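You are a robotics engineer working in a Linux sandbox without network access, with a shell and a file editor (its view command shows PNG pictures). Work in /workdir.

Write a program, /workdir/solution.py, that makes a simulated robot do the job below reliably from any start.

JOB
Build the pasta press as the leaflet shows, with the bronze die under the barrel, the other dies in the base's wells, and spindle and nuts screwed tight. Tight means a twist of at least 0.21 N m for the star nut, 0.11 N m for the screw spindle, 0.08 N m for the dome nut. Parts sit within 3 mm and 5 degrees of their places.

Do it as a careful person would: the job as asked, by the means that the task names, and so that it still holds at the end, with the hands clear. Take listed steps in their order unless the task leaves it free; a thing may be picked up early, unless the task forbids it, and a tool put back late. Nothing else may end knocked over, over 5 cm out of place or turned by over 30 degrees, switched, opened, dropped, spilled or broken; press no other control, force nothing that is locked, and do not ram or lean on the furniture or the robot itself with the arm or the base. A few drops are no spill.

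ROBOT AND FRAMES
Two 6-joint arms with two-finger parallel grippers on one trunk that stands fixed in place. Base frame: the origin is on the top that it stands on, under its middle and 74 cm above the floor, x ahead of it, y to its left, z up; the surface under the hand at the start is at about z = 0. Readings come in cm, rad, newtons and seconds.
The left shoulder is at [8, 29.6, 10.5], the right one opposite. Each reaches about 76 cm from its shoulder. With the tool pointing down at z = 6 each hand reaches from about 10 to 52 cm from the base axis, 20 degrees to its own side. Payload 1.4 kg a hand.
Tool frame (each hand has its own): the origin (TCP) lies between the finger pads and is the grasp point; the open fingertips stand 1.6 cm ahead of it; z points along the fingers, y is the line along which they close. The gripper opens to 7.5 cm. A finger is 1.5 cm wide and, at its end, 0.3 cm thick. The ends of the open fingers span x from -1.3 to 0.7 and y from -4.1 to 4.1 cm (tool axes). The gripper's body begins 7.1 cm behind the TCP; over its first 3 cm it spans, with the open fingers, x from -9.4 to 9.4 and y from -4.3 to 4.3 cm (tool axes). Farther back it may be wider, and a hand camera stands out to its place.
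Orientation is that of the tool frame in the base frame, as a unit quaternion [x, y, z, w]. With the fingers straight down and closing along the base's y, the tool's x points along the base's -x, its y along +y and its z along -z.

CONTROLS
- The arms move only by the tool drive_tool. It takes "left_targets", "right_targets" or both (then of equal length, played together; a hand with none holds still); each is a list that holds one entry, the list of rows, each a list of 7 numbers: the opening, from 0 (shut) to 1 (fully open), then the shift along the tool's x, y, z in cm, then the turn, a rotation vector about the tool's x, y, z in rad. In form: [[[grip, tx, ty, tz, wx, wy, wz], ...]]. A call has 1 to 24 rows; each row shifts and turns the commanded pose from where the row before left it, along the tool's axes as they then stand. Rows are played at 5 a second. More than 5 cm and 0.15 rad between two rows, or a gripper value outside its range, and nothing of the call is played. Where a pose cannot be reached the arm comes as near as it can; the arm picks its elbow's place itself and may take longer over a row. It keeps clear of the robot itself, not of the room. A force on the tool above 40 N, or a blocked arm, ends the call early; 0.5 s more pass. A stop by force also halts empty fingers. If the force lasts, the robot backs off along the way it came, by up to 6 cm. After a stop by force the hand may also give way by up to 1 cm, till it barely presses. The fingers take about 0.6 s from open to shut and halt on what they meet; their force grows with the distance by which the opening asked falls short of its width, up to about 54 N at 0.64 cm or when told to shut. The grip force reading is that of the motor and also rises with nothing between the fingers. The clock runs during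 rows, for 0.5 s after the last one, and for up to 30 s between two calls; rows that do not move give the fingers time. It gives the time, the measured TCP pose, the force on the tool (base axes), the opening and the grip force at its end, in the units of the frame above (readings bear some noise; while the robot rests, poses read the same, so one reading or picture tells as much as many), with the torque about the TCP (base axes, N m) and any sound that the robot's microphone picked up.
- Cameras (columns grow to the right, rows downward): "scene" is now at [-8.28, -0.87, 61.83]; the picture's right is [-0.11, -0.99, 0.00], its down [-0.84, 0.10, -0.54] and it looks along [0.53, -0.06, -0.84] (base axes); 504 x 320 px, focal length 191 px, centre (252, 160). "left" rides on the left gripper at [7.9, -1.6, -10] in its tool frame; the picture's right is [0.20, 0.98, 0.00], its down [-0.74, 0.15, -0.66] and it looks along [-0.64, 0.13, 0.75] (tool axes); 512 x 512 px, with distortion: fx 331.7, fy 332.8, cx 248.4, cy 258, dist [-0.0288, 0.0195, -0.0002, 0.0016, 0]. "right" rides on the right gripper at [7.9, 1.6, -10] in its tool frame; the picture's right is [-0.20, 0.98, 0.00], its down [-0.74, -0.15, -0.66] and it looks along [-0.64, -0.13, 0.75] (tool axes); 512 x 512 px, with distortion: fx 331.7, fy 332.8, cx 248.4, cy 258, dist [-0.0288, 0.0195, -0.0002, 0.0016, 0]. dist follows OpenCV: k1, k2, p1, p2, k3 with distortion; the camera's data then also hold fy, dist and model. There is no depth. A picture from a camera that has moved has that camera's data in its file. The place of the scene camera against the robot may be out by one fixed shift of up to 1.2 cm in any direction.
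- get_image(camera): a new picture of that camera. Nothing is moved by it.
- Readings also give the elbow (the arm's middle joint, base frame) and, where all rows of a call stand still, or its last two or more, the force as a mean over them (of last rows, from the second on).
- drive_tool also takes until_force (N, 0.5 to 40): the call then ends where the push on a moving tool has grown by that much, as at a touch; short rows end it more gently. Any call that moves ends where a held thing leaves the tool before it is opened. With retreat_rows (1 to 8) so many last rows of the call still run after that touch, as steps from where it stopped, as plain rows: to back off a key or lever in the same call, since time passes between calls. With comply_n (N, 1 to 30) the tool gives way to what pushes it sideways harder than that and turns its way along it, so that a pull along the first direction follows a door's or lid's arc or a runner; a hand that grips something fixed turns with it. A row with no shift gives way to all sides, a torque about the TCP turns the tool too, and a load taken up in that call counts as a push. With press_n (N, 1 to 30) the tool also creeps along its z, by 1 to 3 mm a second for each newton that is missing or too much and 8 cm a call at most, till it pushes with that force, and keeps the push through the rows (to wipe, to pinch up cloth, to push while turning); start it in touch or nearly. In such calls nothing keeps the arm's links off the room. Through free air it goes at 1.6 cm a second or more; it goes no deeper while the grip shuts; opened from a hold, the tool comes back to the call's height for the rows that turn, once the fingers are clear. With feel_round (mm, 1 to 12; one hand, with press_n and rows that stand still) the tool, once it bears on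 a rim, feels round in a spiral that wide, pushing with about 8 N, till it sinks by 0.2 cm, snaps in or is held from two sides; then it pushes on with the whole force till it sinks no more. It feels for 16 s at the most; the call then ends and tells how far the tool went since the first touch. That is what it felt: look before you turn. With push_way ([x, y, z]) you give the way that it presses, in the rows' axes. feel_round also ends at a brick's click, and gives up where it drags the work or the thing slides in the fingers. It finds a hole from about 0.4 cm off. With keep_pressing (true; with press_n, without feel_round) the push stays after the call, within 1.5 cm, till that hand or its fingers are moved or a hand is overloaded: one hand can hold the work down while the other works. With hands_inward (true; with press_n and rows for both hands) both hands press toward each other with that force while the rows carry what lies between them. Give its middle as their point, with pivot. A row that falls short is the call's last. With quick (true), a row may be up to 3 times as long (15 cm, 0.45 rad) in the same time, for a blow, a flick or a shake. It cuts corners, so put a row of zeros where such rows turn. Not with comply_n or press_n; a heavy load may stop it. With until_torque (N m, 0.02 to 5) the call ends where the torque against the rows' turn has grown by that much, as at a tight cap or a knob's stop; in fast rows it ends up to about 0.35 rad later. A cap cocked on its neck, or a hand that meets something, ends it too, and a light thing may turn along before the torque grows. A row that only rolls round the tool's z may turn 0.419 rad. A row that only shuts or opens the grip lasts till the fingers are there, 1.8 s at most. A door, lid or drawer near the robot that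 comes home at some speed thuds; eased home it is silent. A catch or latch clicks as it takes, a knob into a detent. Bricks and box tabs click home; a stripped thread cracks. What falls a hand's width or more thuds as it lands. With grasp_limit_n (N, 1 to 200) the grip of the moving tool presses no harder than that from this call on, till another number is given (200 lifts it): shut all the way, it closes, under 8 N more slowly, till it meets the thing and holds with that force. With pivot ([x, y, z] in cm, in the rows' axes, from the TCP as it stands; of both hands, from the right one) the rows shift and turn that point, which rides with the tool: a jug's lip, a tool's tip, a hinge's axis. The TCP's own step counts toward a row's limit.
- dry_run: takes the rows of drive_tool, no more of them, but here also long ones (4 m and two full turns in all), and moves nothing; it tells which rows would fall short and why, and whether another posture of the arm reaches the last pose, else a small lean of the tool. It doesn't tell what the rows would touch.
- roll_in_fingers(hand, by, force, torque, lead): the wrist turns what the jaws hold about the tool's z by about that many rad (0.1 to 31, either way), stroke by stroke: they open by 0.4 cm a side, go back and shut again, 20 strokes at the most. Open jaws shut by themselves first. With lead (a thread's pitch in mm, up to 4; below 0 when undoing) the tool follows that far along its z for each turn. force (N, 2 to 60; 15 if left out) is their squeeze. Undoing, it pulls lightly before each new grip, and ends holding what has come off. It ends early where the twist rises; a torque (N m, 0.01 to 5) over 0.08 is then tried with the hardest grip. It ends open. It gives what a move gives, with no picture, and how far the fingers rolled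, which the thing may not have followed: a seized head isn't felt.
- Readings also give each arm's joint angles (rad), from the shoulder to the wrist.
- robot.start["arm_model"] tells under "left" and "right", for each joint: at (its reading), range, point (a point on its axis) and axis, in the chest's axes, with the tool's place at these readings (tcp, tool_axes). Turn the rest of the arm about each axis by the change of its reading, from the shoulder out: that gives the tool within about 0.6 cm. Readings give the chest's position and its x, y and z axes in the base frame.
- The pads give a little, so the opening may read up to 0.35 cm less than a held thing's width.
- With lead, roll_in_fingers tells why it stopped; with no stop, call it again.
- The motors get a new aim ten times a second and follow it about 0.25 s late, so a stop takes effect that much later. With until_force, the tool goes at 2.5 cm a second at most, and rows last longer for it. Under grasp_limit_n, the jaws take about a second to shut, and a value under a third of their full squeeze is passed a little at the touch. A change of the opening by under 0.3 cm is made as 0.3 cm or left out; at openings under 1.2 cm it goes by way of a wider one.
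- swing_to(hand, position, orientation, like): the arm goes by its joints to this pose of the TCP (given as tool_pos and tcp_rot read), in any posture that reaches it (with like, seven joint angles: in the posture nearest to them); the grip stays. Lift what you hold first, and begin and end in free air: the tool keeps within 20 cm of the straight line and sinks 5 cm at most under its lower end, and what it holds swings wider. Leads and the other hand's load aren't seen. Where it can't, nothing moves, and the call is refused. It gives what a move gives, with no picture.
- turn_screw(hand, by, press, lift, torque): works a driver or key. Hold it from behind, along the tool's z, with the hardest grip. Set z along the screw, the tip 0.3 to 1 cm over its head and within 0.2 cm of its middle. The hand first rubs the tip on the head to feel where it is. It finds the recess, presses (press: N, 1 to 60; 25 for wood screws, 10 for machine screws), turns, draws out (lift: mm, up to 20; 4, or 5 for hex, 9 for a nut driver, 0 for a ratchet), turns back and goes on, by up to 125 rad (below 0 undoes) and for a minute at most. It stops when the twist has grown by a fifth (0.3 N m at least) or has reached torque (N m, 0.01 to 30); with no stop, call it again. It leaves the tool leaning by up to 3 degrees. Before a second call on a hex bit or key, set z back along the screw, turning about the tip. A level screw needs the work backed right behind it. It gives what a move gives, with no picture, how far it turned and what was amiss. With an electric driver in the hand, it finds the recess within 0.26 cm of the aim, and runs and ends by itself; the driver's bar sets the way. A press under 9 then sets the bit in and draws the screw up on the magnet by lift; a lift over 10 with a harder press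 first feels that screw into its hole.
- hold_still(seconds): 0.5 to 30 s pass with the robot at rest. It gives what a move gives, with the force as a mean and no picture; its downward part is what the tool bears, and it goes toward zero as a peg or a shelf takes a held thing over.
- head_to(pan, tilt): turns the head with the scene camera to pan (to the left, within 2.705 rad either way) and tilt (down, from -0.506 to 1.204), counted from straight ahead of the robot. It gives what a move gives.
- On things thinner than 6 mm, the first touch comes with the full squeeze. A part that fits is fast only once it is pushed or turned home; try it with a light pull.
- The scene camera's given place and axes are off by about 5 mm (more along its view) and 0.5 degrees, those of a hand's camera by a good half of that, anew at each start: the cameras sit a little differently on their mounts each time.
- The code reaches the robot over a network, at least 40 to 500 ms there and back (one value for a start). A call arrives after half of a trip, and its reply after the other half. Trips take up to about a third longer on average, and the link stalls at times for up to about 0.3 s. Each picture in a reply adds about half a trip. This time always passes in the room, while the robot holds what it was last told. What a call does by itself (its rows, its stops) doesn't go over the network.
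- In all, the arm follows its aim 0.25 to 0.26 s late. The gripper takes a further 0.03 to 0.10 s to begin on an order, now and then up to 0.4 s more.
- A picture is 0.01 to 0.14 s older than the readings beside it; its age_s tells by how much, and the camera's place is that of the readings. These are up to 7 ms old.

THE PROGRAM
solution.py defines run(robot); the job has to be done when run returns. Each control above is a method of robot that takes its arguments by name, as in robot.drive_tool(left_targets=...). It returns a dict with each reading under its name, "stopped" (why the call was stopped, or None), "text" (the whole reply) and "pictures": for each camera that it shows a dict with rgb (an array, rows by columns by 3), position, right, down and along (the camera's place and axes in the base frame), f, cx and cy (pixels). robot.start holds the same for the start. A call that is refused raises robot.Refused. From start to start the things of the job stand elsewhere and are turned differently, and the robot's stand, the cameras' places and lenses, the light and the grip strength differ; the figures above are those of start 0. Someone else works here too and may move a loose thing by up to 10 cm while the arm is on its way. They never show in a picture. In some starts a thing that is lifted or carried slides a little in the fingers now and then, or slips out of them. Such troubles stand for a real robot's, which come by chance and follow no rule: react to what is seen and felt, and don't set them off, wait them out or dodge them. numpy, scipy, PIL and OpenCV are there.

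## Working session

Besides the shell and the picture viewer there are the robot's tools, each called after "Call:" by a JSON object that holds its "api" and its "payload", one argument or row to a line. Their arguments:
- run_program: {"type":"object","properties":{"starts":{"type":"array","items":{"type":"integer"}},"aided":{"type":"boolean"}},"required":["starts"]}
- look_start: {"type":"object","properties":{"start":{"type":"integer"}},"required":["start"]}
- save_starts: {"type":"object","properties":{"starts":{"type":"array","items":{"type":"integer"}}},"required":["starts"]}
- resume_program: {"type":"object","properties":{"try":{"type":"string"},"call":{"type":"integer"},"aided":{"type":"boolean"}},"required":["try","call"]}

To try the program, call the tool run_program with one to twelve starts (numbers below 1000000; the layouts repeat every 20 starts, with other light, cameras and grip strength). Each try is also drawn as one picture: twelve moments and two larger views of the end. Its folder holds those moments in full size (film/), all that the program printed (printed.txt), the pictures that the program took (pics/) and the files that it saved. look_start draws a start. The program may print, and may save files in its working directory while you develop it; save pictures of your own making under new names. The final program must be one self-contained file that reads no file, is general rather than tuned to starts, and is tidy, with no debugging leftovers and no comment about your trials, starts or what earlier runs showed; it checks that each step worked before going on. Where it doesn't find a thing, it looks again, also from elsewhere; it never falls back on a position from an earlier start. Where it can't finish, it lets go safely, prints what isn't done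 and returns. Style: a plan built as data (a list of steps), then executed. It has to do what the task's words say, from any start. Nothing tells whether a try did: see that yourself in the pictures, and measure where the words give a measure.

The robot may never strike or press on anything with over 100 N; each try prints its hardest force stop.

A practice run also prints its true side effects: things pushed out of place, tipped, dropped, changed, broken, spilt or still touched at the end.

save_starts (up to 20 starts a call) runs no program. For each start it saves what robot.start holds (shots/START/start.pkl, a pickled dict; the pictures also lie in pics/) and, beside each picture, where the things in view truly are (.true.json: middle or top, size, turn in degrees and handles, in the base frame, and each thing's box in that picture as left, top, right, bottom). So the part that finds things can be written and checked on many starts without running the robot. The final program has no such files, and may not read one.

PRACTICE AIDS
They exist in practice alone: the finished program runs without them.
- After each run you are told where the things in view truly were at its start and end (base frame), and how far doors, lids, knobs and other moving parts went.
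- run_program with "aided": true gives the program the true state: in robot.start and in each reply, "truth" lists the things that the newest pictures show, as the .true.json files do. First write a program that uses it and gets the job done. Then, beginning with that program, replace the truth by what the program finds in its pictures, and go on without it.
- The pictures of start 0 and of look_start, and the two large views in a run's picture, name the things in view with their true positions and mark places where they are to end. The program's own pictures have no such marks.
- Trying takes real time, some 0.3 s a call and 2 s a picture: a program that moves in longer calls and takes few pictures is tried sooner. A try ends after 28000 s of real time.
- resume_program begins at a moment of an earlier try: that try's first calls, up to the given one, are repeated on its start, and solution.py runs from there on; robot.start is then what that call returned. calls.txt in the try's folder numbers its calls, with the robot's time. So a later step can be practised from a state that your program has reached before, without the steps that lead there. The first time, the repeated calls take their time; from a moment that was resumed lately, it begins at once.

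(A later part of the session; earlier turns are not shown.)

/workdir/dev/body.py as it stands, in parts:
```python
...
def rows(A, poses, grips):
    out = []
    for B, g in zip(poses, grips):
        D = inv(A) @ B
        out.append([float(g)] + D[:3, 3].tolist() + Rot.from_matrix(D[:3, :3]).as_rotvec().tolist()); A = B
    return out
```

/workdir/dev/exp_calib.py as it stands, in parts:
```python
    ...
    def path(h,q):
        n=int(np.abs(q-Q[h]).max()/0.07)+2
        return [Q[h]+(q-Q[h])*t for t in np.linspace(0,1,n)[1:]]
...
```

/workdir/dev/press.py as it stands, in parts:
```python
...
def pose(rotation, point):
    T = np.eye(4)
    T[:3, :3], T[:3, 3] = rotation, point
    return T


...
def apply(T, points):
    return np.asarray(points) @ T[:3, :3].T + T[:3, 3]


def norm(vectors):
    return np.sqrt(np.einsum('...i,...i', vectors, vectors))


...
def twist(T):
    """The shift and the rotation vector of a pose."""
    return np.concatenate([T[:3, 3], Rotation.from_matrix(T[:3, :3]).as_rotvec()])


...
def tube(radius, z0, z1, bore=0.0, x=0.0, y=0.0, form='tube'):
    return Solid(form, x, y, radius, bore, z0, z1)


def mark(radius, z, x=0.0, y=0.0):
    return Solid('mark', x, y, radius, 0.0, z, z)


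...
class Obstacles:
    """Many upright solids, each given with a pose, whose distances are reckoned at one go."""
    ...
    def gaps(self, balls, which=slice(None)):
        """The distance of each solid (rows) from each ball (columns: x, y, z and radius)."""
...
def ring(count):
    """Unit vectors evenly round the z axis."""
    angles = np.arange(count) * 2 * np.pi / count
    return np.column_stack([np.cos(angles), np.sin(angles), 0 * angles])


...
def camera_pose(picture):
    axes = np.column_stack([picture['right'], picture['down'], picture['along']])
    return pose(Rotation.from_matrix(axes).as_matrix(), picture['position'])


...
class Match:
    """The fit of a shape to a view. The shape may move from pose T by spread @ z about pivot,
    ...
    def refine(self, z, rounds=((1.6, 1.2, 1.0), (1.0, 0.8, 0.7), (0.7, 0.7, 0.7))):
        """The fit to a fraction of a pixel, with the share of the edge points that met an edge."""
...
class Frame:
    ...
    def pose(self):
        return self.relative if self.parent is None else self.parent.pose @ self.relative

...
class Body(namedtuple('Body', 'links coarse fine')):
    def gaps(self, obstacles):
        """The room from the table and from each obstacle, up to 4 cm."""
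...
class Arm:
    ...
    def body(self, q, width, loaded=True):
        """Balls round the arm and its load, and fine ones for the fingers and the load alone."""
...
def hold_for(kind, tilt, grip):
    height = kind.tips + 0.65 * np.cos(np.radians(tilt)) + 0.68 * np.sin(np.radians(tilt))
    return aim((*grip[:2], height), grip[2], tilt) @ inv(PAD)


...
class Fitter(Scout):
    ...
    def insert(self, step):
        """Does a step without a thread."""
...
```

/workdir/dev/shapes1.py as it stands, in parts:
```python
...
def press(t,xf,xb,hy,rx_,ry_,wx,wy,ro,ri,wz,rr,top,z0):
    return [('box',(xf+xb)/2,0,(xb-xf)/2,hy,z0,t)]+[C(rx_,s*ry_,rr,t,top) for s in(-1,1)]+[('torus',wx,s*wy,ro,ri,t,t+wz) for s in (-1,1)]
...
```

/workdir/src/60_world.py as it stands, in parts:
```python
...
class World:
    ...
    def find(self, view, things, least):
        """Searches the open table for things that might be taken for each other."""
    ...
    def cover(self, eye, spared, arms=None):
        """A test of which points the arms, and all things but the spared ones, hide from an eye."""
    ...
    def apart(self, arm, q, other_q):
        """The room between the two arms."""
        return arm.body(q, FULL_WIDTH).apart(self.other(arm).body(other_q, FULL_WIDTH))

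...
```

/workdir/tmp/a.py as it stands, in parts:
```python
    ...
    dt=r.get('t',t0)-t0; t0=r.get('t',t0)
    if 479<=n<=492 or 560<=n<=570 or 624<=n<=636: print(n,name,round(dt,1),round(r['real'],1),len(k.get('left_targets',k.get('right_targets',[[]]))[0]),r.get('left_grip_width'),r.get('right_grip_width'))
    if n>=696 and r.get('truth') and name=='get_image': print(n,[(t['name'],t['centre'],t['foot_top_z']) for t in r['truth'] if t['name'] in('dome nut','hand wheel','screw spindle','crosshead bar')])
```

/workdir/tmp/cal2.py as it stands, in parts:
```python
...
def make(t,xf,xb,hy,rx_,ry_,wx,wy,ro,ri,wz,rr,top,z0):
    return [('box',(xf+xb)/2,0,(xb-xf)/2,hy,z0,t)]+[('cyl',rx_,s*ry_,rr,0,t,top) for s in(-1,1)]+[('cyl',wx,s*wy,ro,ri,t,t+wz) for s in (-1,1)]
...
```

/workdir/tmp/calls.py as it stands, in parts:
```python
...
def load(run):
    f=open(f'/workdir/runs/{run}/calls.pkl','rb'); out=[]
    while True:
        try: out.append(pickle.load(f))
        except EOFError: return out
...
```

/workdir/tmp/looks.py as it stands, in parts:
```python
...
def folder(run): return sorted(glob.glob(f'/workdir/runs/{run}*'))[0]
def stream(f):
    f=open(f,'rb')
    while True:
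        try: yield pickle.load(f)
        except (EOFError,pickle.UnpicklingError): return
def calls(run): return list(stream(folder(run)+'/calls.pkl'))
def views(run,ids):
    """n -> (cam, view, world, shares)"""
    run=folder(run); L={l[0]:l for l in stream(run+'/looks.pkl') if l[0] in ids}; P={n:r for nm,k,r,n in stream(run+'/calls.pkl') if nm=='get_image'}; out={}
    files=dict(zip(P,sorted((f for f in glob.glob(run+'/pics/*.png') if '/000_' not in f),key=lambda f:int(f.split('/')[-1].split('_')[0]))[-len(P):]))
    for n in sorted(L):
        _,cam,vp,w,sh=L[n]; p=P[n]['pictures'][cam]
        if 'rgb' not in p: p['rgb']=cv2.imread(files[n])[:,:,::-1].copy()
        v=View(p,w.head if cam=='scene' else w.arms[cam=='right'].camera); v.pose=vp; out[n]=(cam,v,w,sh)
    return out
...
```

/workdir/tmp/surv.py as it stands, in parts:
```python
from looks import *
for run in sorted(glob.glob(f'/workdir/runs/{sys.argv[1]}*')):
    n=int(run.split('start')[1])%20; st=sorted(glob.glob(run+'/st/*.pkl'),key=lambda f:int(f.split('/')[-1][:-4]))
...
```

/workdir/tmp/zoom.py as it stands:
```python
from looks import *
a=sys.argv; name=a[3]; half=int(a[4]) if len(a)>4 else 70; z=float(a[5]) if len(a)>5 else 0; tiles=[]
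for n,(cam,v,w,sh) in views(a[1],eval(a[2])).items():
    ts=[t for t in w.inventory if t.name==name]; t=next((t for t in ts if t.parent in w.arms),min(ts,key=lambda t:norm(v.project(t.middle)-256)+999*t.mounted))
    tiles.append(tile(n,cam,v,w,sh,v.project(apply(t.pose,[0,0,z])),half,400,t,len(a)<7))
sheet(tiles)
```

```bash
cd /workdir; cat > tmp/creep.py <<'E'
from looks import *
rd=lambda r,h:pose(Rotation.from_quat(r[h+'_tcp_rot']).as_matrix(),r[h+'_tool_pos'])
A=[];B=[]
for run in sys.argv[1:]:
    C=[c for c in calls(run) if c[0]=='drive_tool']
    for a,b,c in zip(C,C[1:],C[2:]):
        for h in SIDES:
            if h+'_targets' in a[1] and h+'_targets' not in b[1]: A.append(twist(inv(rd(a[2],h))@rd(b[2],h)))
            if h+'_targets' not in a[1] and h+'_targets' not in b[1] and h+'_targets' not in c[1]: B.append(twist(inv(rd(b[2],h))@rd(c[2],h)))
for X in (A,B):
    X=np.array(X); print(len(X),'mm',np.percentile(10*norm(X[:,:3]),[50,90,99]),'mrad',np.percentile(1e3*norm(X[:,3:]),[50,90,99]))
S=calls(sys.argv[1])[0][2]; print([list(map(float,S['pictures']['left'][k])) for k in('position','right')],S['left_tool_pos'].tolist() if hasattr(S['left_tool_pos'],'tolist') else S['left_tool_pos'],list(map(float,S['left_tcp_rot'])))
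for n in range(0,20,2):
    S=pickle.load(open(f'/workdir/shots/{n}/start.pkl','rb')); print(n,[10*(camera_pose(S['pictures'][h])[:3,3]-apply(rd(S,h),[7.88,1.63*SIDES[h],-10])) for h in SIDES])
E
python3 tmp/creep.py 027_start140 027_start142 027_start146 027_start153
```

```text
156 mm [1.02 1.71 3.45] mrad [ 4.85 10.73 16.55]
1080 mm [0.14 0.42 0.78] mrad [0.   2.78 3.66]
[[31.1, 20.67, 23.81], [-0.1992, 0.9799, -0.0071]] [38.84, 22.09, 13.68] [0.003, 1.0, -0.004, -0.004]
0 [array([-0.74, -0.42,  0.73]), array([-0.67, -1.21,  0.81])]
2 [array([-1.5 , -0.33,  1.05]), array([-1.47, -0.01,  1.48])]
4 [array([-0.96,  1.11,  0.6 ]), array([-0.5 ,  1.44,  1.05])]
6 [array([ 1.54, -0.09,  0.15]), array([ 0.93, -0.41,  0.75])]
8 [array([ 0.41, -1.33,  0.98]), array([-0.07, -1.71,  1.13])]
10 [array([-1.  ,  0.64,  0.6 ]), array([-2.64,  1.15, -0.31])]
12 [array([ 1.5 , -0.13,  0.66]), array([ 1.7 , -0.26,  1.03])]
14 [array([-0.77,  0.41,  0.87]), array([-0.7 ,  0.83,  0.87])]
16 [array([-0.6 ,  0.87,  0.69]), array([-0.6 ,  1.04,  0.67])]
18 [array([-0.7 , -1.13,  1.04]), array([-0.69, -1.4 ,  1.08])]
```

```bash
cd /workdir; F='approach\|option\|sight'; grep -v "$F" runs/027_start142/log.txt | grep -B6 -A16 "left the tool" | awk '!s[$0]++' | cut -c1-200 | head -40; echo ....; grep -v "$F" runs/027_start142/log.txt | grep -A22 "STEP 10" | cut -c1-250
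```

```text
 333  756.0    look left rack 0.87 d0.3; washer 0.69 d0.3; steel die 0.83 d1.4
 336  759.8    look left rack 0.81 d0.4; washer 0.80 d0.5; steel die 0.79 d0.6
 339  767.5 gripped 4.64 off [0.5 0.3 0.3 mm 0.1 0.2 -0.1 deg]
 341  775.0    travel right [-0.4 1.9 -3.3 mm 0.1 -0.7 -0.2 deg]
 341  775.0 blocked
 342  782.9    travel left [4.5 -0.2 -0.0 mm -0.1 1.8 -0.2 deg]
 344  795.4 STOPPED stopped in row 9 (left hand): the held thing left the tool; the commanded pose is now the measured one
 344  795.4 TROUBLE the left arm stopped in row 9 (left hand): the held thing left the tool; the commanded pose is now the measured one
 344  795.4 SAVED 1 real 1294 cpu 146
 350  809.0    travel left [-0.3 0.1 0.1 mm -0.0 0.0 0.1 deg]
 351  809.0    look scene rack 0.84 d0.1; base 0.85 d0.1; die plate 0.91 d0.1; crosshead 0.94 d0.1; wheel 0.85 d0.2; barrel 0.93 d0.2; piston 0.89 d0.2; white die 0.83 d0.1; bronze die 1.00 d0.1; star
 351  809.0 search ['steel die'] [23.79  4.29  2.44]
 353  819.9    travel left [0.3 1.1 -1.4 mm -0.1 -0.1 -0.5 deg]
 354  819.9    look left base 0.76 d1.9; die plate 0.95 d2.0; crosshead 0.93 d1.9; piston 0.74 d2.1; white die 0.87 d1.8; bronze die 0.82 d1.9
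 354  819.9 TRUE steel die [-7.38 -3.65  1.8 ] tilt 0 wanted [-7.5 -3.6  1.8]
 354  819.9 SAVED 2 real 1326 cpu 149
 354  819.9 STEP 2 short pillar
 354  819.9 grasp left 0.39 62.00 False
 356  831.2    travel left [0.6 -0.7 -1.4 mm -0.2 0.3 0.1 deg]
 357  831.2    look left rack 1.00 d1.7; long pillar 0.98 d1.5; long pillar 0.99 d1.7; short pillar 0.91 d1.5
 360  835.1    look left rack 0.87 d0.5; washer 0.80 d0.5; washer 0.68 d0.5; long pillar 0.94 d0.6; long pillar 0.99 d0.5; short pillar 0.90 d0.5
 362  839.8 gripped 1.89 off [-0.1 0.1 0.2 mm -0.1 -0.3 -0.1 deg]
 365  849.1    travel left [2.4 0.7 -0.7 mm -0.1 1.2 0.4 deg]
 366  854.9    travel right [-2.3 -1.9 0.3 mm 0.3 -0.1 -0.4 deg]
....
 688 1522.1 STEP 10 crosshead
 688 1522.1 grasp right 0.43 47.00 False
 690 1530.9    travel left [-2.1 -0.1 -2.0 mm -0.1 0.1 0.4 deg]
 692 1539.0 TROUBLE the right arm fell short
 692 1539.0 SAVED 10 real 2725 cpu 202
 696 1552.3    travel right [0.6 0.9 -0.6 mm -0.0 0.0 -0.3 deg]
 697 1552.3    look scene rack 0.84 d0.1; base 0.80 d0.3; die plate 0.75 d0.3; crosshead 0.95 d0.1; wheel 0.85 d0.2; barrel 0.89 d0.3; piston 0.88 d0.3; white die 0.79 d0.4; steel die 0.97 d0.3; star nut 0.75 d0.1; spindle 0.91 d0.1; dome nut 0.93 d0
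 697 1552.3 grasp right 0.43 47.00 False
 699 1562.6    travel right [1.4 -1.6 0.8 mm 0.1 0.3 -0.0 deg]
 700 1562.6    look right crosshead 0.87 d1.5
 701 1564.2 TROUBLE the right arm fell short
 701 1564.2 SAVED 10 real 2744 cpu 204
 705 1577.1    travel right [0.3 -2.1 -2.4 mm 0.4 -0.1 -0.8 deg]
 706 1577.1    look scene rack 0.83 d0.1; base 0.81 d0.1; die plate 0.74 d0.1; crosshead 0.94 d0.4; wheel 0.86 d0.1; barrel 0.87 d0.1; piston 0.88 d0.1; white die 0.79 d0.1; steel die 0.97 d0.1; star nut 0.76 d0.1; spindle 0.91 d0.1; dome nut 0.93 d0
 706 1577.1 grasp right 0.43 47.00 False
 708 1589.7    travel right [-0.2 -0.2 -0.3 mm 0.1 0.2 0.2 deg]
 709 1589.7    look right crosshead 0.86 d1.4
 710 1591.4 TROUBLE the right arm fell short
 710 1591.4 SAVED 10 real 2768 cpu 206
 714 1604.6    travel right [-2.0 -2.1 -1.3 mm 0.7 -0.1 -0.0 deg]
 715 1604.6    look scene rack 0.84 d0.1; base 0.81 d0.1; die plate 0.74 d0.1; crosshead 0.94 d0.4; wheel 0.87 d0.1; barrel 0.89 d0.1; piston 0.85 d0.1; white die 0.79 d0.1; steel die 0.97 d0.1; star nut 0.75 d0.1; spindle 0.90 d0.1; dome nut 0.93 d0
 715 1604.6 grasp right 0.43 47.00 False
 717 1615.7    travel right [0.8 -0.2 -0.3 mm 0.1 0.3 0.2 deg]
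```

```bash
cd /workdir; F='approach\|option\|sight\|travel'; grep -v "$F" runs/027_start146/log.txt | grep -B12 "does not sit" | cut -c1-200; echo ....; grep -v "$F" runs/027_start153/log.txt | grep -B12 -A12 "does not sit" | cut -c1-200; grep -h "slack" runs/027*/log.txt | awk '{$1="";$2="";$3=""; printf "%s;",$0}'
```

```text
 283  674.3 miss [-0.4 -0.7 -0.2 mm -0.3 0.1 -0.0 deg] sd [0.3 0.3 0.2 mm 0.3 0.2 0.9 deg]
 284  678.2 in 0.40
 285  683.5 wiggled 0.43
 286  683.5    look left base 0.87 d0.1; die plate 0.73 d0.2; white die 1.00 d0.1; short pillar 0.53 d0.1; short pillar 0.75 d0.1; bronze die 0.85 d0.8
 287  683.5    slack bronze die 0.66 0.75
 287  683.5    look right base 0.83 d0.2; die plate 0.87 d0.2; white die 0.84 d0.2; steel die 0.91 d0.2; short pillar 0.81 d0.2; short pillar 0.96 d0.2; leaflet 0.93 d0.4; bronze die 0.75 d1.2
 287  683.5 seen [-0.4 -0.7 1.6 mm -1.1 -0.9 -0.2 deg]
 287  683.5 down [-0.4 -0.7 -1.4 mm -1.1 -0.9 -0.2 deg]
 289  686.8    look left base 0.92 d0.3; die plate 0.72 d0.2; white die 0.92 d0.3; short pillar 0.57 d0.3; short pillar 0.73 d0.3; leaflet 0.90 d0.3; bronze die 0.78 d1.3
 290  686.8    slack bronze die 0.64 0.99
 290  686.8    look right base 0.81 d0.2; die plate 0.86 d0.2; white die 0.86 d0.2; steel die 0.91 d0.1; short pillar 0.83 d0.2; short pillar 0.95 d0.2; leaflet 0.94 d0.3; bronze die 0.99 d4.5
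 290  686.8 check [ 0.18 -0.36  0.14]
 290  686.8 TROUBLE the bronze die does not sit right
....
 211  481.5    look right base 0.92 d0.2; short pillar 0.99 d0.1
 212  481.5    look left base 0.83 d0.4; white die 0.86 d0.5; short pillar 0.94 d0.5
 212  481.5 miss [-1.6 2.1 -0.3 mm 0.1 0.2 -0.0 deg] sd [0.4 0.4 0.5 mm 0.3 0.4 0.9 deg]
 213  485.1 in -0.02
 214  485.1    look right short pillar 0.98 d0.2
 215  485.1    look left base 0.82 d0.4; white die 0.86 d0.5; short pillar 0.90 d0.6
 215  485.1 seen [-0.9 1.1 -0.7 mm -0.1 0.2 -0.0 deg]
 218  498.3 down [-0.2 -2.0 1.3 mm 0.2 0.5 -0.1 deg]
 220  500.6    look right rack 0.83 d2.5; base 0.92 d2.9; white die 0.83 d3.0; short pillar 0.99 d1.6
 221  500.6    slack short pillar 0.59 0.73
 221  500.6    look left base 0.81 d0.2; white die 0.90 d0.2; short pillar 0.73 d4.0
 221  500.6 check [ 0.47 -0.04  0.08]
 221  500.6 TROUBLE the short pillar does not sit right
 221  500.6 SAVED 3 real 830 cpu 99
 226  520.2    look scene rack 0.92 d1.4; base 0.84 d1.7; die plate 0.89 d1.5; crosshead 0.94 d1.4; wheel 0.87 d1.6; barrel 0.91 d1.5; piston 0.84 d1.4; white die 0.88 d1.7; steel die 0.91 d1.7; bronz
 226  520.2 grasp left 0.46 62.00 False
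 229  529.7    look left rack 0.95 d1.1; base 0.83 d1.1; white die 0.92 d1.2; short pillar 0.92 d2.2
 232  533.2    look left rack 0.96 d0.2; base 0.75 d0.2; white die 0.85 d0.2; short pillar 0.97 d0.1
 234  537.9 gripped 1.84 off [-0.4 -0.9 0.3 mm -0.0 -0.2 -0.4 deg]
 235  539.3 down [-0.3 1.1 -0.1 mm 0.7 0.1 0.3 deg]
 237  541.4    look left rack 0.97 d0.4; base 0.76 d0.4; white die 0.74 d0.4; short pillar 0.98 d0.8
 237  541.4 check [ 0.05 -0.01  0.  ]
 237  541.4 TRUE short pillar [0.01 6.15 1.8 ] tilt 0 wanted [0.  6.2 1.8]
 237  541.4 SAVED 4 real 872 cpu 102
 237  541.4 STEP 4 die plate
   white die 0.74 0.91;   white die 0.74 0.86;   white die 0.73 0.90;   white die 0.74 0.84;   white die 0.64 0.72;   white die 0.63 0.75;   white die 0.62 0.94;   steel die 0.60 0.74;   steel die 0.62 0.77;   steel die 0.56 0.88;   steel die 0.62 0.82;   steel die 0.70 0.84;   white die 0.68 0.90;   white die 0.73 0.88;   white die 0.72 0.86;   white die 0.58 0.81;   white die 0.74 0.84;   bronze die 0.64 0.79;   bronze die 0.69 0.85;   long pillar 0.71 0.83;   white die 0.73 0.90;   bronze die 0.66 0.75;   bronze die 0.64 0.99;   steel die 0.75 0.84;   steel die 0.64 0.79;   steel die 0.70 0.83;   short pillar 0.59 0.73;   bronze die 0.65 0.80;   bronze die 0.67 0.78;   bronze die 0.72 0.79;   bronze die 0.59 0.85;   piston 0.66 0.83;   star nut 0.64 0.78;   star nut 0.23 0.90;   star nut 0.65 0.73;   star nut 0.72 0.86;   star nut 0.53 0.76;   star nut 0.50 0.63;   star nut 0.21 0.91;   star nut 0.70 0.77;
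```

```bash
cd /workdir; python3 - <<'E'
import sys; sys.path.insert(0,'tmp')
from looks import *
C=calls('027_start142')
for nm,k,r,n in C:
    if 338<=n<=346 and nm=='drive_tool':
        h='left'; print(n,list(k)[0][:5],len(list(k.values())[0][0]),r['t'],r[h+'_tool_pos'],r[h+'_grip_width'],r[h+'_grip_force'],r[h+'_force'],[(t['centre'],t['tilt']) for t in r.get('truth',[]) if t['name']=='steel die'])
        if n==344: print(r['text'][:500]); rows=np.array(k['left_targets'][0]); print(norm(rows[:,1:4]),norm(rows[:,4:]))
    if n in(692,701): print(n,r['text'][:600]); print(r['right_joint angles'])
E
```

```text
338 left_ 9 765.7 [39.44, 42.33, 2.0] 6.44 0.1 [-0.5, -0.9, 3.4] [([39.7, 42.4, 0.7], 0)]
339 left_ 2 767.5 [39.48, 42.35, 2.0] 4.64 60.2 [-1.8, -1.9, 5.3] [([39.8, 42.4, 0.7], 0)]
340 left_ 8 769.9 [39.16, 42.03, 6.51] 4.64 60.4 [0.1, 0.4, -5.7] [([39.3, 42.2, 5.1], 2)]
341 right 21 775.0 [39.16, 42.05, 6.59] 4.64 59.7 [0.5, 0.5, -4.4] [([39.3, 42.2, 5.1], 2)]
342 left_ 14 782.9 [21.71, 41.81, 25.71] 4.64 59.7 [2.5, -1.1, -6.3] [([21.9, 42.2, 24.2], 8)]
343 left_ 24 792.3 [24.51, 4.4, 18.9] 4.62 59.2 [0.6, 1.0, 1.4] [([25.1, 3.9, 17.3], 15)]
344 left_ 9 795.4 [22.38, 4.39, 6.48] 0.0 41.2 [-0.1, 0.1, 0.5] [([23.0, 4.3, 2.5], 0)]
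t: 795.4
left_tool_pos: [22.38, 4.39, 6.48]
left_tcp_rot: [0.338, 0.906, -0.114, 0.229]
left_force: [-0.1, 0.1, 0.5]
left_wrist_torque: [-0.02, 0.0, -0.03]
left_grip_width: 0.0
left_grip_force: 41.2
left_joint angles: [1.016, -0.147, 0.0, 2.241, 0.538, 1.669, 0.278]
left_elbow: [5.01, 31.62, 36.58]
right_tool_pos: [21.81, -41.86, 26.41]
right_tcp_rot: [0.242, 0.905, -0.093, 0.336]
right_force: [0.8, 0.2, 0.2]
right_wrist_torque: [0.03, 0.02, -0.03]
right_grip_width: 7.5
right_grip_force: 0.0
rig
[1.62 1.12 1.6  2.33 2.53 2.33 2.04 0.98 0.44] [0.06 0.04 0.05 0.06 0.07 0.06 0.05 0.01 0.  ]
345 left_ 2 796.5 [22.41, 4.4, 6.49] 0.0 41.0 [-0.9, 1.2, -0.4] [([23.0, 4.3, 2.5], 0)]
346 left_ 2 798.1 [22.39, 4.38, 6.49] 5.63 0.1 [-0.5, 1.2, -0.9] [([23.0, 4.3, 2.5], 0)]
692 t: 1539.0
left_tool_pos: [21.98, 41.97, 26.32]
left_tcp_rot: [-0.24, 0.909, 0.09, 0.328]
left_force: [0.8, -1.6, -4.4]
left_wrist_torque: [0.03, -0.08, 0.07]
left_grip_width: 2.79
left_grip_force: 0.1
left_joint angles: [-0.707, -0.571, 0.0, 1.751, 1.276, 1.454, -0.148]
left_elbow: [-3.3, 21.98, 32.69]
right_tool_pos: [13.81, 23.31, 8.99]
right_tcp_rot: [-0.636, 0.648, 0.31, 0.283]
right_force: [-0.8, -8.1, -1.4]
right_wrist_torque: [-0.1, 0.01, 0.07]
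right_grip_width: 5.49
right_grip_force: 0.0
right_joint angles: [1.381, 0.482, 0.0, 1.566, 0.241, 1.4, -0.094]
right_elbow: [8.72, -16.01, 33.9
[1.381, 0.482, 0.0, 1.566, 0.241, 1.4, -0.094]
701 t: 1564.2
left_tool_pos: [21.98, 42.02, 26.48]
left_tcp_rot: [-0.241, 0.908, 0.091, 0.33]
left_force: [0.1, -2.2, -1.9]
left_wrist_torque: [0.03, -0.06, 0.07]
left_grip_width: 2.79
left_grip_force: 0.0
left_joint angles: [-0.71, -0.571, 0.0, 1.744, 1.278, 1.454, -0.15]
left_elbow: [-3.3, 21.98, 32.69]
right_tool_pos: [13.89, 23.97, 7.83]
right_tcp_rot: [-0.631, 0.651, 0.313, 0.283]
right_force: [0.0, 0.1, 3.1]
right_wrist_torque: [-0.05, 0.05, 0.06]
right_grip_width: 5.49
right_grip_force: 0.1
right_joint angles: [1.381, 0.513, 0.0, 1.569, 0.199, 1.4, -0.08]
right_elbow: [8.8, -15.31, 33.49]
r
[1.381, 0.513, 0.0, 1.569, 0.199, 1.4, -0.08]
```

```bash
cd /workdir; python3 - <<'E'
import sys; sys.path.insert(0,'tmp')
from looks import *
C=calls('027_start142')
for nm,k,r,n in C:
    if n in(692,701): print(n,r['text'][r['text'].find('right_elbow'):][:900],len(k['right_targets'][0]))
job=pickle.load(open('runs/027_start142/st/701.pkl','rb'))[0]; w=job.world; a=w.arms[1]; b=a.body(a.q,5.5)
ob=Obstacles([(np.eye(4),s) for s in STAND]); print(b.gaps(ob)); print(ob.gaps(b.links[4:]).min(0)); print(b.apart(w.arms[0].body(w.arms[0].q,3)), w.the('crosshead').pose[:3,3])
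print(ob.gaps(b.fine).min(1), b.links[-16:])
E
```

```text
692 right_elbow: [8.72, -16.01, 33.91]
right hand out of reach, approached as far as the arm can: row 7 (row 7: the arm would meet the other arm; short by 0.6 cm and 0.0 rad)
right joints allow a turn about the tool's z of: [0.0, -1.92]
chest position: [-0.01, 0.01, 10.49]
chest axes: [[1.0, 0.0, 0.0], [0.0, 1.0, 0.0], [0.0, 0.0, 1.0]]
head pan, tilt: [0.002, 1.03] 8
701 right_elbow: [8.8, -15.31, 33.49]
right hand out of reach, approached as far as the arm can: row 1 (row 1: the arm would meet the robot's body; short by 0.6 cm and 0.0 rad)
right joints allow a turn about the tool's z of: [2.094, 0.0]
chest position: [-0.01, 0.01, 10.49]
chest axes: [[1.0, 0.0, 0.0], [0.0, 1.0, 0.0], [0.0, 0.0, 1.0]]
head pan, tilt: [0.002, 1.03] 2
[4.   4.   4.   4.   4.   2.89 2.04 4.   4.   4.  ]
[ 5.92  9.69 13.19 12.8  12.6  11.09  9.96  9.29  9.13  9.49 10.35 11.6  13.21 13.6  10.74 11.04 11.49  6.34  7.72  9.23 11.23  7.73 10.58 11.15 11.77 12.4  12.4  12.11
 11.92 11.84 10.38]
0.07193636931920189 [15.65 24.32 -0.03]
[17.62 16.77 19.35  4.98  2.89  2.04 38.03 42.93 41.77] [[16.18 17.94 24.52  4.16]
 [16.42 19.29 25.98  4.21]
 [15.63 19.45 16.37  3.44]
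 [15.62 17.98 17.73  3.51]
 [15.61 16.51 19.09  3.59]
 [15.59 14.67 20.78  3.68]
 [15.65 21.5  20.07  2.36]
 [15.19 16.05 14.89  1.36]
 [15.04 15.23 14.01  1.36]
 [14.89 14.42 13.13  1.36]
 [14.73 13.61 12.25  1.37]
 [14.58 12.8  11.37  1.39]
 [14.43 11.98 10.48  1.4 ]
 [14.28 11.17  9.6   1.43]
 [14.12 10.36  8.72  1.45]
 [13.83  9.92  7.36  2.36]]
```

```bash
cd /workdir; F='approach\|option\|sight\|travel\|look'; grep -v "$F" runs/027_start153/log.txt | sed -n '/STEP 13/,/STEP 14/p' | grep -v "truth" | cut -c1-130; python3 - <<'E'
import sys; sys.path.insert(0,'tmp')
from looks import *
C=calls('027_start153'); t=0; out=[]
for nm,k,r,n in C[1:]:
    dt=r.get('t',t)-t; t=r.get('t',t)
    if 640<=n<=660 or 300<=n<=312: out.append(f"{n} {nm[:5]} {len(list(k.values())[0][0]) if nm=='drive_tool' else ''} sim {dt:.1f} real {r['real']:.1f}")
print('; '.join(out))
E
```

```text
 530 1195.7 STEP 13 star nut
 530 1195.7 grasp left 1.10 35.00 False
 540 1219.0 gripped 2.76 off [-0.4 0.3 -0.6 mm -0.1 -0.0 -0.0 deg]
 548 1242.4    slack star nut 0.64 0.78
 551 1249.7    slack star nut 0.23 0.90
 552 1249.7    slack star nut 0.65 0.73
 552 1249.7 miss [0.3 1.0 -0.9 mm -0.1 -0.2 -0.1 deg] sd [0.4 0.5 0.4 mm 0.6 1.0 0.8 deg]
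 555 1254.3 miss [-0.7 0.3 -1.1 mm -0.2 0.1 0.1 deg] sd [0.3 0.3 0.2 mm 0.4 0.4 0.6 deg]
 556 1258.4 in 0.89
 557 1263.7 wiggled 0.90
 559 1263.7    slack star nut 0.72 0.86
 559 1263.7 seen [2.2 0.6 9.7 mm -0.5 -1.3 -0.2 deg]
 560 1267.1 lifted 0.66
 565 1271.6 miss [-0.1 0.5 -1.5 mm 0.2 0.2 -0.2 deg] sd [0.3 0.2 0.2 mm 0.3 0.3 0.5 deg]
 566 1275.3 in 0.86
 567 1280.6 wiggled 0.86
 569 1280.6 seen [1.6 0.5 8.6 mm 0.1 -1.5 -0.2 deg]
 570 1283.9 lifted 0.75
 575 1288.5 miss [1.0 0.2 0.6 mm 0.1 0.1 -0.2 deg] sd [0.3 0.2 0.2 mm 0.3 0.3 0.4 deg]
 578 1292.8 miss [0.6 1.0 0.5 mm -0.4 -0.2 -0.1 deg] sd [0.3 0.2 0.2 mm 0.2 0.2 0.4 deg]
 582 1299.9 miss [1.0 0.8 -0.5 mm -0.1 0.1 0.1 deg] sd [0.3 0.2 0.2 mm 0.2 0.2 0.3 deg]
 583 1303.9 in 0.85
 584 1309.2 wiggled 0.21
 586 1309.2 seen [2.4 2.2 2.2 mm 0.3 -0.4 -0.1 deg]
 587 1312.3 down [2.0 1.6 0.1 mm 0.2 -0.5 -0.2 deg]
 591 1318.3    slack star nut 0.53 0.76
 591 1318.3 started [0.35 0.65 0.05]
 591 1318.3 stroke left 40.00 108.27
 599 1344.2    turned 0 False 106.51 0.65 0.61 0.11
 602 1353.5    turned 1 False 105.98 0.61 0.58 0.10
 605 1362.9    turned 2 False 106.87 0.57 0.54 0.16
 608 1371.7    turned 3 False 106.52 0.54 0.50 0.09
 609 1371.7    slack star nut 0.50 0.63
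 612 1381.5    turned 4 False 107.56 0.66 0.47 0.18
 615 1390.4    turned 5 False 106.50 0.63 0.43 0.13
 618 1399.8    turned 6 False 106.22 0.59 0.39 0.12
 621 1409.2    turned 7 False 106.28 0.55 0.36 0.12
 625 1419.5    turned 8 False 105.83 0.66 0.32 0.14
 628 1428.8    turned 9 False 106.31 0.63 0.28 0.14
 631 1438.1    turned 10 False 105.81 0.59 0.25 0.10
 634 1447.4    turned 11 False 105.78 0.55 0.21 0.16
 639 1461.9    turned 12 False 107.18 0.66 0.17 0.13
 643 1475.4    turned 13 False 107.99 0.63 0.13 0.12
 647 1489.0    turned 14 False 107.61 0.59 0.10 0.11
 651 1502.9    turned 15 False 107.78 0.55 0.06 0.14
 656 1517.5    turned 16 False 107.36 0.66 0.02 0.10
 660 1531.2    turned 17 False 107.73 0.63 -0.02 0.13
 664 1544.8    turned 18 False 107.18 0.59 -0.05 0.45
 667 1553.9 STOPPED stopped in row 5 (left hand): the torque grew by the amount asked; the commanded pose is now the measured one
 667 1553.9    turned 19 True 13.32 0.58 -0.06 -0.01
 668 1555.3    more 0.08 0.25 0.12
 669 1556.8    more 0.34 0.47 0.12
 670 1558.2    more 1.00 0.56 0.12
 671 1559.7    more 1.77 0.54 0.12
 672 1561.1    more 2.90 0.57 0.12
 674 1563.0    slack star nut 0.21 0.91
 674 1563.0 check [ 0.38 -0.19  0.02]
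 674 1563.0 TRUE star nut [-19.41  28.39   0.  ] tilt 0 wanted [ 0.  -6.2 20.2]
 674 1563.0 SAVED 14 real 3859 cpu 170
 674 1563.0 STEP 14 star nut
300 drive 6 sim 3.9 real 3.6; 301 get_i  sim 0.0 real 1.8; 302 get_i  sim 0.0 real 4.1; 303 drive 4 sim 3.3 real 6.0; 304 drive 2 sim 1.4 real 3.0; 305 get_i  sim 0.0 real 1.5; 306 get_i  sim 0.0 real 1.9; 307 drive 24 sim 7.7 real 6.2; 308 drive 6 sim 2.0 real 1.9; 309 drive 24 sim 5.9 real 6.1; 310 drive 24 sim 5.6 real 4.0; 311 drive 2 sim 1.2 real 1.0; 312 get_i  sim 0.0 real 1.7; 640 drive 16 sim 4.7 real 14.1; 641 drive 1 sim 1.5 real 6.4; 642 drive 24 sim 5.7 real 35.6; 643 drive 4 sim 1.6 real 15.3; 644 drive 16 sim 4.7 real 17.3; 645 drive 1 sim 1.6 real 9.4; 646 drive 24 sim 5.7 real 43.5; 647 drive 4 sim 1.6 real 12.2; 648 drive 16 sim 4.7 real 18.2; 649 drive 1 sim 1.6 real 7.3; 650 drive 24 sim 5.9 real 56.4; 651 drive 4 sim 1.7 real 15.8; 652 get_i  sim 0.0 real 4.7; 653 drive 16 sim 5.7 real 27.2; 654 drive 1 sim 1.5 real 10.3; 655 drive 24 sim 5.7 real 61.9; 656 drive 4 sim 1.7 real 17.7; 657 drive 16 sim 4.9 real 27.9; 658 drive 1 sim 1.5 real 12.7; 659 drive 24 sim 5.7 real 58.8; 660 drive 4 sim 1.6 real 15.7
```

```bash
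cd /workdir; for r in 140 142 146 153; do echo "== $r"; grep "truth\|NOTE" runs/027_start$r/log.txt | cut -c1-110 | awk '{$1=$1};1' | grep -v "star nut" | head -14; done; python3 - <<'E'
import sys; sys.path.insert(0,'tmp')
from looks import *
for nm,k,r,n in calls('027_start153'):
    if nm=='drive_tool' and (583<=n<=602 or 660<=n<=673): print(n,[(t['yaw'],t['foot_top_z'][0],t['centre'][:2]) for t in r.get('truth',[]) if t['name']=='star nut' and t['centre'][2]>10],[t['yaw'] for t in r['truth'] if t['name']=='press base'],r['left_grip_width'],end=' | ')
E
python3 tmp/zoom.py 027_start153 "[551,552,590,591,609,622,652,674]" "star nut" 70 1
```

```text
== 140
293 514.4 truth white die [ 27.4 -16.3 3.1] -> [ 27.5 -16.3 2.5] tilt 0
351 630.6 truth steel die [ 30.8 -22.3 3.4] -> [ 31.1 -22.4 2.5] tilt 0
== 142
692 1539.0 NOTE right hand out of reach, approached as far as the arm can row 7 (row 7: the arm would meet th
701 1564.2 NOTE right hand out of reach, approached as far as the arm can row 1 (row 1: the arm would meet th
710 1591.4 NOTE right hand out of reach, approached as far as the arm can row 1 (row 1: the arm would meet th
719 1617.4 NOTE right hand out of reach, approached as far as the arm can row 1 (row 1: the arm would meet th
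== 146
== 153
499 1132.6 truth washer [34.4 2.9 20.9] -> [34.3 2.9 20. ] tilt 0
528 1195.7 truth washer [34.1 15.4 20.7] -> [34.1 15.4 20. ] tilt 0
583 [] [-89.0] 2.76 | 584 [] [-89.0] 2.76 | 587 [] [-89.0] 2.76 | 588 [] [-89.0] 2.76 | 589 [] [-89.0] 3.76 | 592 [] [-89.0] 3.76 | 593 [] [-89.0] 3.76 | 594 [] [-89.0] 4.64 | 595 [] [-89.0] 4.64 | 597 [] [-89.0] 4.64 | 598 [] [-89.0] 2.8 | 599 [] [-89.0] 2.8 | 600 [] [-89.0] 4.68 | 601 [] [-89.0] 3.04 | 602 [] [-89.0] 2.76 | 660 [] [-89.0] 2.72 | 661 [] [-89.0] 4.72 | 662 [] [-89.0] 3.04 | 663 [] [-89.0] 3.0 | 664 [] [-89.0] 3.0 | 665 [] [-89.0] 4.72 | 666 [] [-89.0] 3.16 | 667 [] [-89.0] 3.16 | 668 [] [-89.0] 3.16 | 669 [] [-89.0] 3.16 | 670 [] [-89.0] 3.16 | 671 [] [-89.0] 3.16 | 672 [] [-89.0] 3.16 | 673 [] [-89.0] 4.64 | 
```

View /workdir/tmp/m0.png

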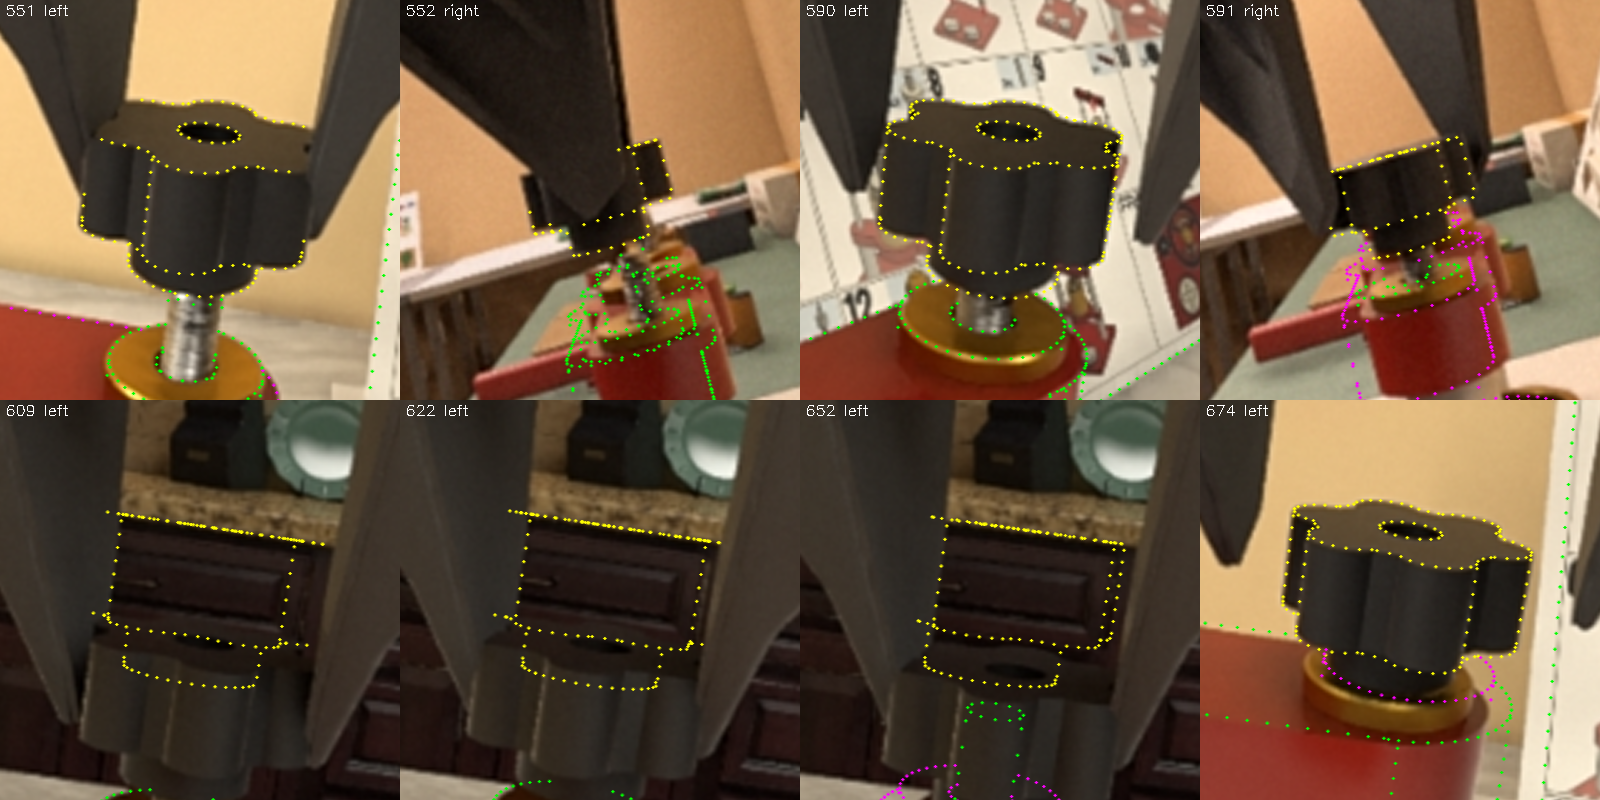

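```bash
cd /workdir; cat > tmp/slides.py <<'E'
from looks import *
for run in sorted(glob.glob(f'/workdir/runs/{sys.argv[1]}*')):
    out=[]; hold={}
    st={}
    for n,cam,vp,w,sh in stream(run+'/looks.pkl'):
        for a in w.arms:
            if a.load: st.setdefault((w.inventory.index(a.load),a.load.name,a.name),[]).append((n,a.load.relative))
    for (i,name,h),L in st.items():
        k=KINDS[name]; n,rel=L[min(5,len(L)-1)]; T=inv(rel)@PAD; tilt=np.degrees(np.arccos(-T[2,2]))
        t0=min(k.tilts,key=lambda t:abs(t-tilt)); H=hold_for(k,t0,k.grips[0])@PAD; f=T[:2,2]/max(norm(T[:2,2]),1e-6)
        out.append(f'{name[:7]}{h[0]} dz{10*(T[2,3]-H[2,3]):.0f} fw{10*(T[:2,3]@f):.0f} t{tilt:.0f}')
    print(run[-3:],'; '.join(out))
E
python3 tmp/slides.py 027; grep -h " grasp \| miss \| in \|STEP" runs/027_start153/log.txt | awk '/STEP/{printf "\n%s %s:",$4,$5} / miss /{printf " m"} / in /{printf " in%s",$4} / grasp /{printf " %s t%d",$4,$6}'; grep -h " grasp \| miss \| in \|STEP" runs/027_start142/log.txt | awk '/STEP/{printf "\n%s %s:",$4,$5} / miss /{printf " m"} / in /{printf " in%s",$4} / grasp /{printf " %s t%d",$4,$6}' | cut -c1-150
```

```text
140 white dr dz-4 fw-0 t32; white dl dz-2 fw0 t22; steel dr dz-3 fw-2 t37
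142 white dr dz-2 fw-3 t22; white dl dz-0 fw1 t17; short pl dz-1 fw2 t62; short pr dz1 fw-0 t62; die plal dz0 fw-1 t45; bronze r dz-0 fw-0 t21; barrell dz-1 fw1 t56; pistonl dz-1 fw-0 t36; long pil dz-1 fw2 t55; long pil dz-1 fw0 t54
146 white dl dz-2 fw-1 t32; steel dl dz-0 fw-1 t32; short pl dz-1 fw1 t61; short pl dz-1 fw-1 t60; die plar dz1 fw-1 t43; bronze l dz-0 fw-2 t21
153 white dr dz-0 fw1 t32; steel dl dz-2 fw0 t32; short pl dz-0 fw1 t61; short pl dz1 fw-1 t20; short pr dz0 fw1 t62; die plal dz1 fw-0 t43; bronze l dz-0 fw0 t17; barrell dz6 fw-1 t56; pistonl dz2 fw-1 t30; long pil dz-1 fw1 t55; long pil dz0 fw-0 t55; crosshel dz0 fw-0 t35; washerl dz-1 fw-1 t36; washerl dz-0 fw-1 t36; star nul dz2 fw-3 t34; star nul dz3 fw-1 t41

0 white: right t30 m m m in0.12
1 steel: left t30 m m in0.31 m in0.31 m m in0.30 m in0.31 m m in0.31 m in0.32
2 short: left t62 m in-0.00
3 short: left t20 right t62 m m m in-0.02 left t62
4 die: left t45 m m in0.14
5 bronze: left t20 m m m in0.32
6 barrel: left t55 m m m in0.16
7 piston: left t30 m in0.09
8 long: left t55 m in0.12
9 long: left t55 m in0.10
10 crosshead: left t35 m m m in0.85
11 washer: left t35 m in0.79
12 washer: left t35 m in0.32
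13 star: left t35 m m in0.89 m in0.86 m m m in0.85 instopped
14 star: left t0 left t40 m m m in0.27 instopped
15 spindle:
0 white: right t20 m m m in0.35 m in0.34 m m m in0.46 m m m in0.50 m in0.33 m in0.31 m m m in0.58 m m m in0.61 m m m in0.39 m m m in0.38 m m m in0.60 
1 steel: left t30 instopped inthe
2 short: left t62 m m m in0.92 m m m in0.96 m m m in0.96 m m m in0.00
3 short: right t62 m in0.12
4 die: left t45 m in0.04
5 bronze: right t20 m m in0.36
6 barrel: left t55 m m m in0.19
7 piston: left t35 m m m in0.37
8 long: left t55 m m m in0.06
9 long: left t55 m m in0.05
10 crosshead: right t47 right t47 right t47 right t47
```

```bash
cd /workdir; cat > tmp/shapefit.py <<'E'
from looks import *
press.log=lambda *a:None
def gather(runs,name,most=40,near=24,cond=lambda t,w:True,least=.7):
    out=[]
    for run in runs:
        ids=[n for n,cam,vp,w,sh in stream(folder(run)+'/looks.pkl') if cam!='scene' and any(t.name==name and s and s>least and norm(t.middle-vp[:3,3])<near+(name=='base')*6 and cond(t,w) for t,s in zip(w.things,sh))]
        ids=ids[::max(1,len(ids)*len(runs)//most)]
        for n,(cam,v,w,sh) in views(run,ids).items():
            t=min((t for t,s in zip(w.things,sh) if t.name==name and s),key=lambda t:norm(t.middle-v.eye)); out.append((v,t.pose,t.middle,w.cover(v.eye,[t])))
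    return out
def score(V,shape):
    S=np.diag([.06,.06,.06,.008,.008,.008]); F=[Match(v,shape,T,S,m,h).refine(np.zeros(6)) for v,T,m,h in V]
    return np.mean([f.share for f in F])
def tune(V,make,p,steps,rounds=2):
    p=np.array(p,float); best=score(V,make(*p)); print(len(V),'start',round(best,3))
    for r in range(rounds):
        for i,d in enumerate(steps):
            if not d: continue
            xs=np.array([-2,-1,0,1,2])*d; ys=[best if x==0 else score(V,make(*(p+np.eye(len(p))[i]*x))) for x in xs]
            p[i]+=xs[np.argmax(ys)]; best=max(ys)
            if r==rounds-1: print('  ',i,round(p[i],3),np.round(ys,3).tolist())
    print('end',round(best,3),p.round(3).tolist())
RUNS=['027_start140','027_start142','027_start146','027_start153']
if __name__=='__main__':
  if sys.argv[1]=='die':
    for name in('white die','steel die','bronze die'):
        V=gather(RUNS,name,16,20); print(name,'old',round(score(V,DIE),3))
        tune(V,lambda r,h,r2,h2:(tube(r,0,h),tube(r2,.5,h2)),[2.39,1.22,2.24,1.4],[.02,.04,.04,.03])
  else:
    V=gather(RUNS,'base',20,22,lambda t,w:not any(u.mounted and 'pillar' in u.name for u in w.things),.6)
    def base(wx,wy,ro,ri,h,a,b,x,top): return (box(a,b,.35,top,x=x),)+tuple(tube(.4,top,21.45,y=s*ROD) for s in BOTH)+tuple(tube(ro,top,h,ri,wx,s*wy) for s in BOTH)
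    tune(V,base,[-7.5,3.6,2.88,2.52,2.2,7.7,8.45,-3,1.78],[.05,.04,.04,.04,.05,.04,.04,.04,.04])
E
python3 tmp/shapefit.py die > tmp/w/s1.txt & python3 tmp/shapefit.py base > tmp/w/s2.txt; wait; cat tmp/w/s1.txt tmp/w/s2.txt
```

```text
white die old 0.845
20 start 0.731
   0 2.39 [0.721, 0.749, 0.76, 0.742, 0.725]
   1 1.26 [0.701, 0.731, 0.76, 0.737, 0.705]
   2 2.24 [0.642, 0.722, 0.76, 0.717, 0.638]
   3 1.4 [0.699, 0.726, 0.76, 0.757, 0.732]
end 0.76 [2.39, 1.26, 2.24, 1.4]
steel die old 0.815
17 start 0.727
   0 2.41 [0.706, 0.729, 0.734, 0.742, 0.734]
   1 1.22 [0.703, 0.718, 0.742, 0.657, 0.676]
   2 2.28 [0.604, 0.717, 0.742, 0.719, 0.669]
   3 1.37 [0.709, 0.745, 0.742, 0.699, 0.61]
end 0.745 [2.41, 1.22, 2.28, 1.37]
bronze die old 0.825
18 start 0.827
   0 2.39 [0.785, 0.828, 0.835, 0.792, 0.75]
   1 1.22 [0.745, 0.802, 0.835, 0.78, 0.721]
   2 2.24 [0.664, 0.77, 0.835, 0.791, 0.698]
   3 1.37 [0.763, 0.802, 0.835, 0.827, 0.791]
end 0.835 [2.39, 1.22, 2.24, 1.37]
23 start 0.738
   0 -7.4 [0.733, 0.768, 0.781, 0.772, 0.727]
   1 3.6 [0.709, 0.747, 0.781, 0.771, 0.73]
   2 2.88 [0.745, 0.783, 0.781, 0.731, 0.683]
   3 2.48 [0.727, 0.76, 0.783, 0.758, 0.725]
   4 2.2 [0.704, 0.753, 0.783, 0.764, 0.73]
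   5 7.62 [0.765, 0.777, 0.783, 0.775, 0.765]
   6 8.37 [0.775, 0.781, 0.783, 0.782, 0.772]
   7 -3.0 [0.765, 0.775, 0.783, 0.779, 0.767]
   8 1.78 [0.742, 0.764, 0.783, 0.764, 0.726]
end 0.783 [-7.4, 3.6, 2.88, 2.48, 2.2, 7.62, 8.37, -3.0, 1.78]
```

```bash
cd /workdir; cat > tmp/shapefit2.py <<'E'
from shapefit import *
held=lambda t,w:t.parent in w.arms or t.parent is None
def go(name,make,p,steps,near=22):
    V=gather(RUNS,name,20,near,held,.6); print(name,end=' '); tune(V,make,p,steps)
if sys.argv[1]=='a':
    go('barrel',lambda r,h,b:(tube(r,0,h,b),),[2.82,6.2,2.5],[.03,.04,.04])
    go('piston',lambda r,h,s,H:(tube(r,0,h),tube(s,h,H)),[2.38,1.9,.85,5],[.03,.04,.03,.05])
    go('short pillar',lambda r,h,b:(tube(r,0,h,b),),[1,5.5,.44],[.02,.04,.03])
    go('washer',lambda r,h,b:(tube(r,0,h,b),),[1.17,.4,.46],[.02,.03,.03])
    go('star nut',lambda R,z,h,b,r0,r,c:(tube(R,z,h,b),tube(r0,0,z))+tuple(tube(r,z,h,x=x,y=y) for y,x,_ in c*ring(6)),[1.33,.66,2,.43,.92,.53,1.13],[.03,.03,.03,.03,.03,.03,.03])
else:
    E=lambda h,r,y,m:tuple(x for s in BOTH for x in (tube(r,0,h,y=s*y),mark(m,h,y=s*y)))
    go('die plate',lambda R,h,b,z,b2,a,y,m:(tube(R,0,h,b),tube(2.5,0,z,b2))+tuple(box(a,1.6,0,h,y=s*4.6) for s in BOTH)+E(h,a,y,m),[3.56,1.4,2.47,.85,2,1.5,6.2,.46],[.03]*8,26)
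    go('crosshead',lambda a,h,R,r,H,b,y,m:(box(a,y,0,h),tube(R,0,h),tube(r,h,H,b))+E(h,a,y,m),[1.5,1.6,1.97,1.48,2.1,.76,6.2,.46],[.03]*8,28)
    V=gather(RUNS,'base',20,34,lambda t,w:not any(u.mounted and u.name=='crosshead' for u in w.things),.6)
    def base(r,y,H,a,b,z): return (box(a,b,z,1.78,x=-3),)+tuple(tube(r,1.78,H,y=s*y) for s in BOTH)+tuple(tube(2.86,1.78,2.2,2.48,-7.4,s*3.6) for s in BOTH)
    tune(V,base,[.4,6.2,21.45,7.62,8.37,.35],[.02,.03,.06,.04,.04,.08])
E
python3 tmp/shapefit2.py a > tmp/w/s1.txt & python3 tmp/shapefit2.py b > tmp/w/s2.txt; wait; cat tmp/w/s1.txt tmp/w/s2.txt | grep -v "^   "
```

```text
barrel 18 start 0.841
end 0.869 [2.85, 6.2, 2.54]
piston 12 start 0.716
end 0.795 [2.41, 1.9, 0.91, 4.95]
short pillar 17 start 0.958
end 0.961 [1.0, 5.46, 0.47]
washer 6 start 0.972
end 0.98 [1.15, 0.4, 0.46]
star nut 9 start 0.835
end 0.869 [1.33, 0.69, 2.0, 0.43, 0.89, 0.56, 1.16]
die plate 22 start 0.905
end 0.926 [3.56, 1.37, 2.44, 0.85, 1.97, 1.5, 6.14, 0.46]
crosshead 18 start 0.884
end 0.897 [1.5, 1.6, 2.0, 1.48, 2.1, 0.79, 6.2, 0.49]
23 start 0.819
end 0.828 [0.38, 6.2, 21.21, 7.62, 8.33, 0.35]
```

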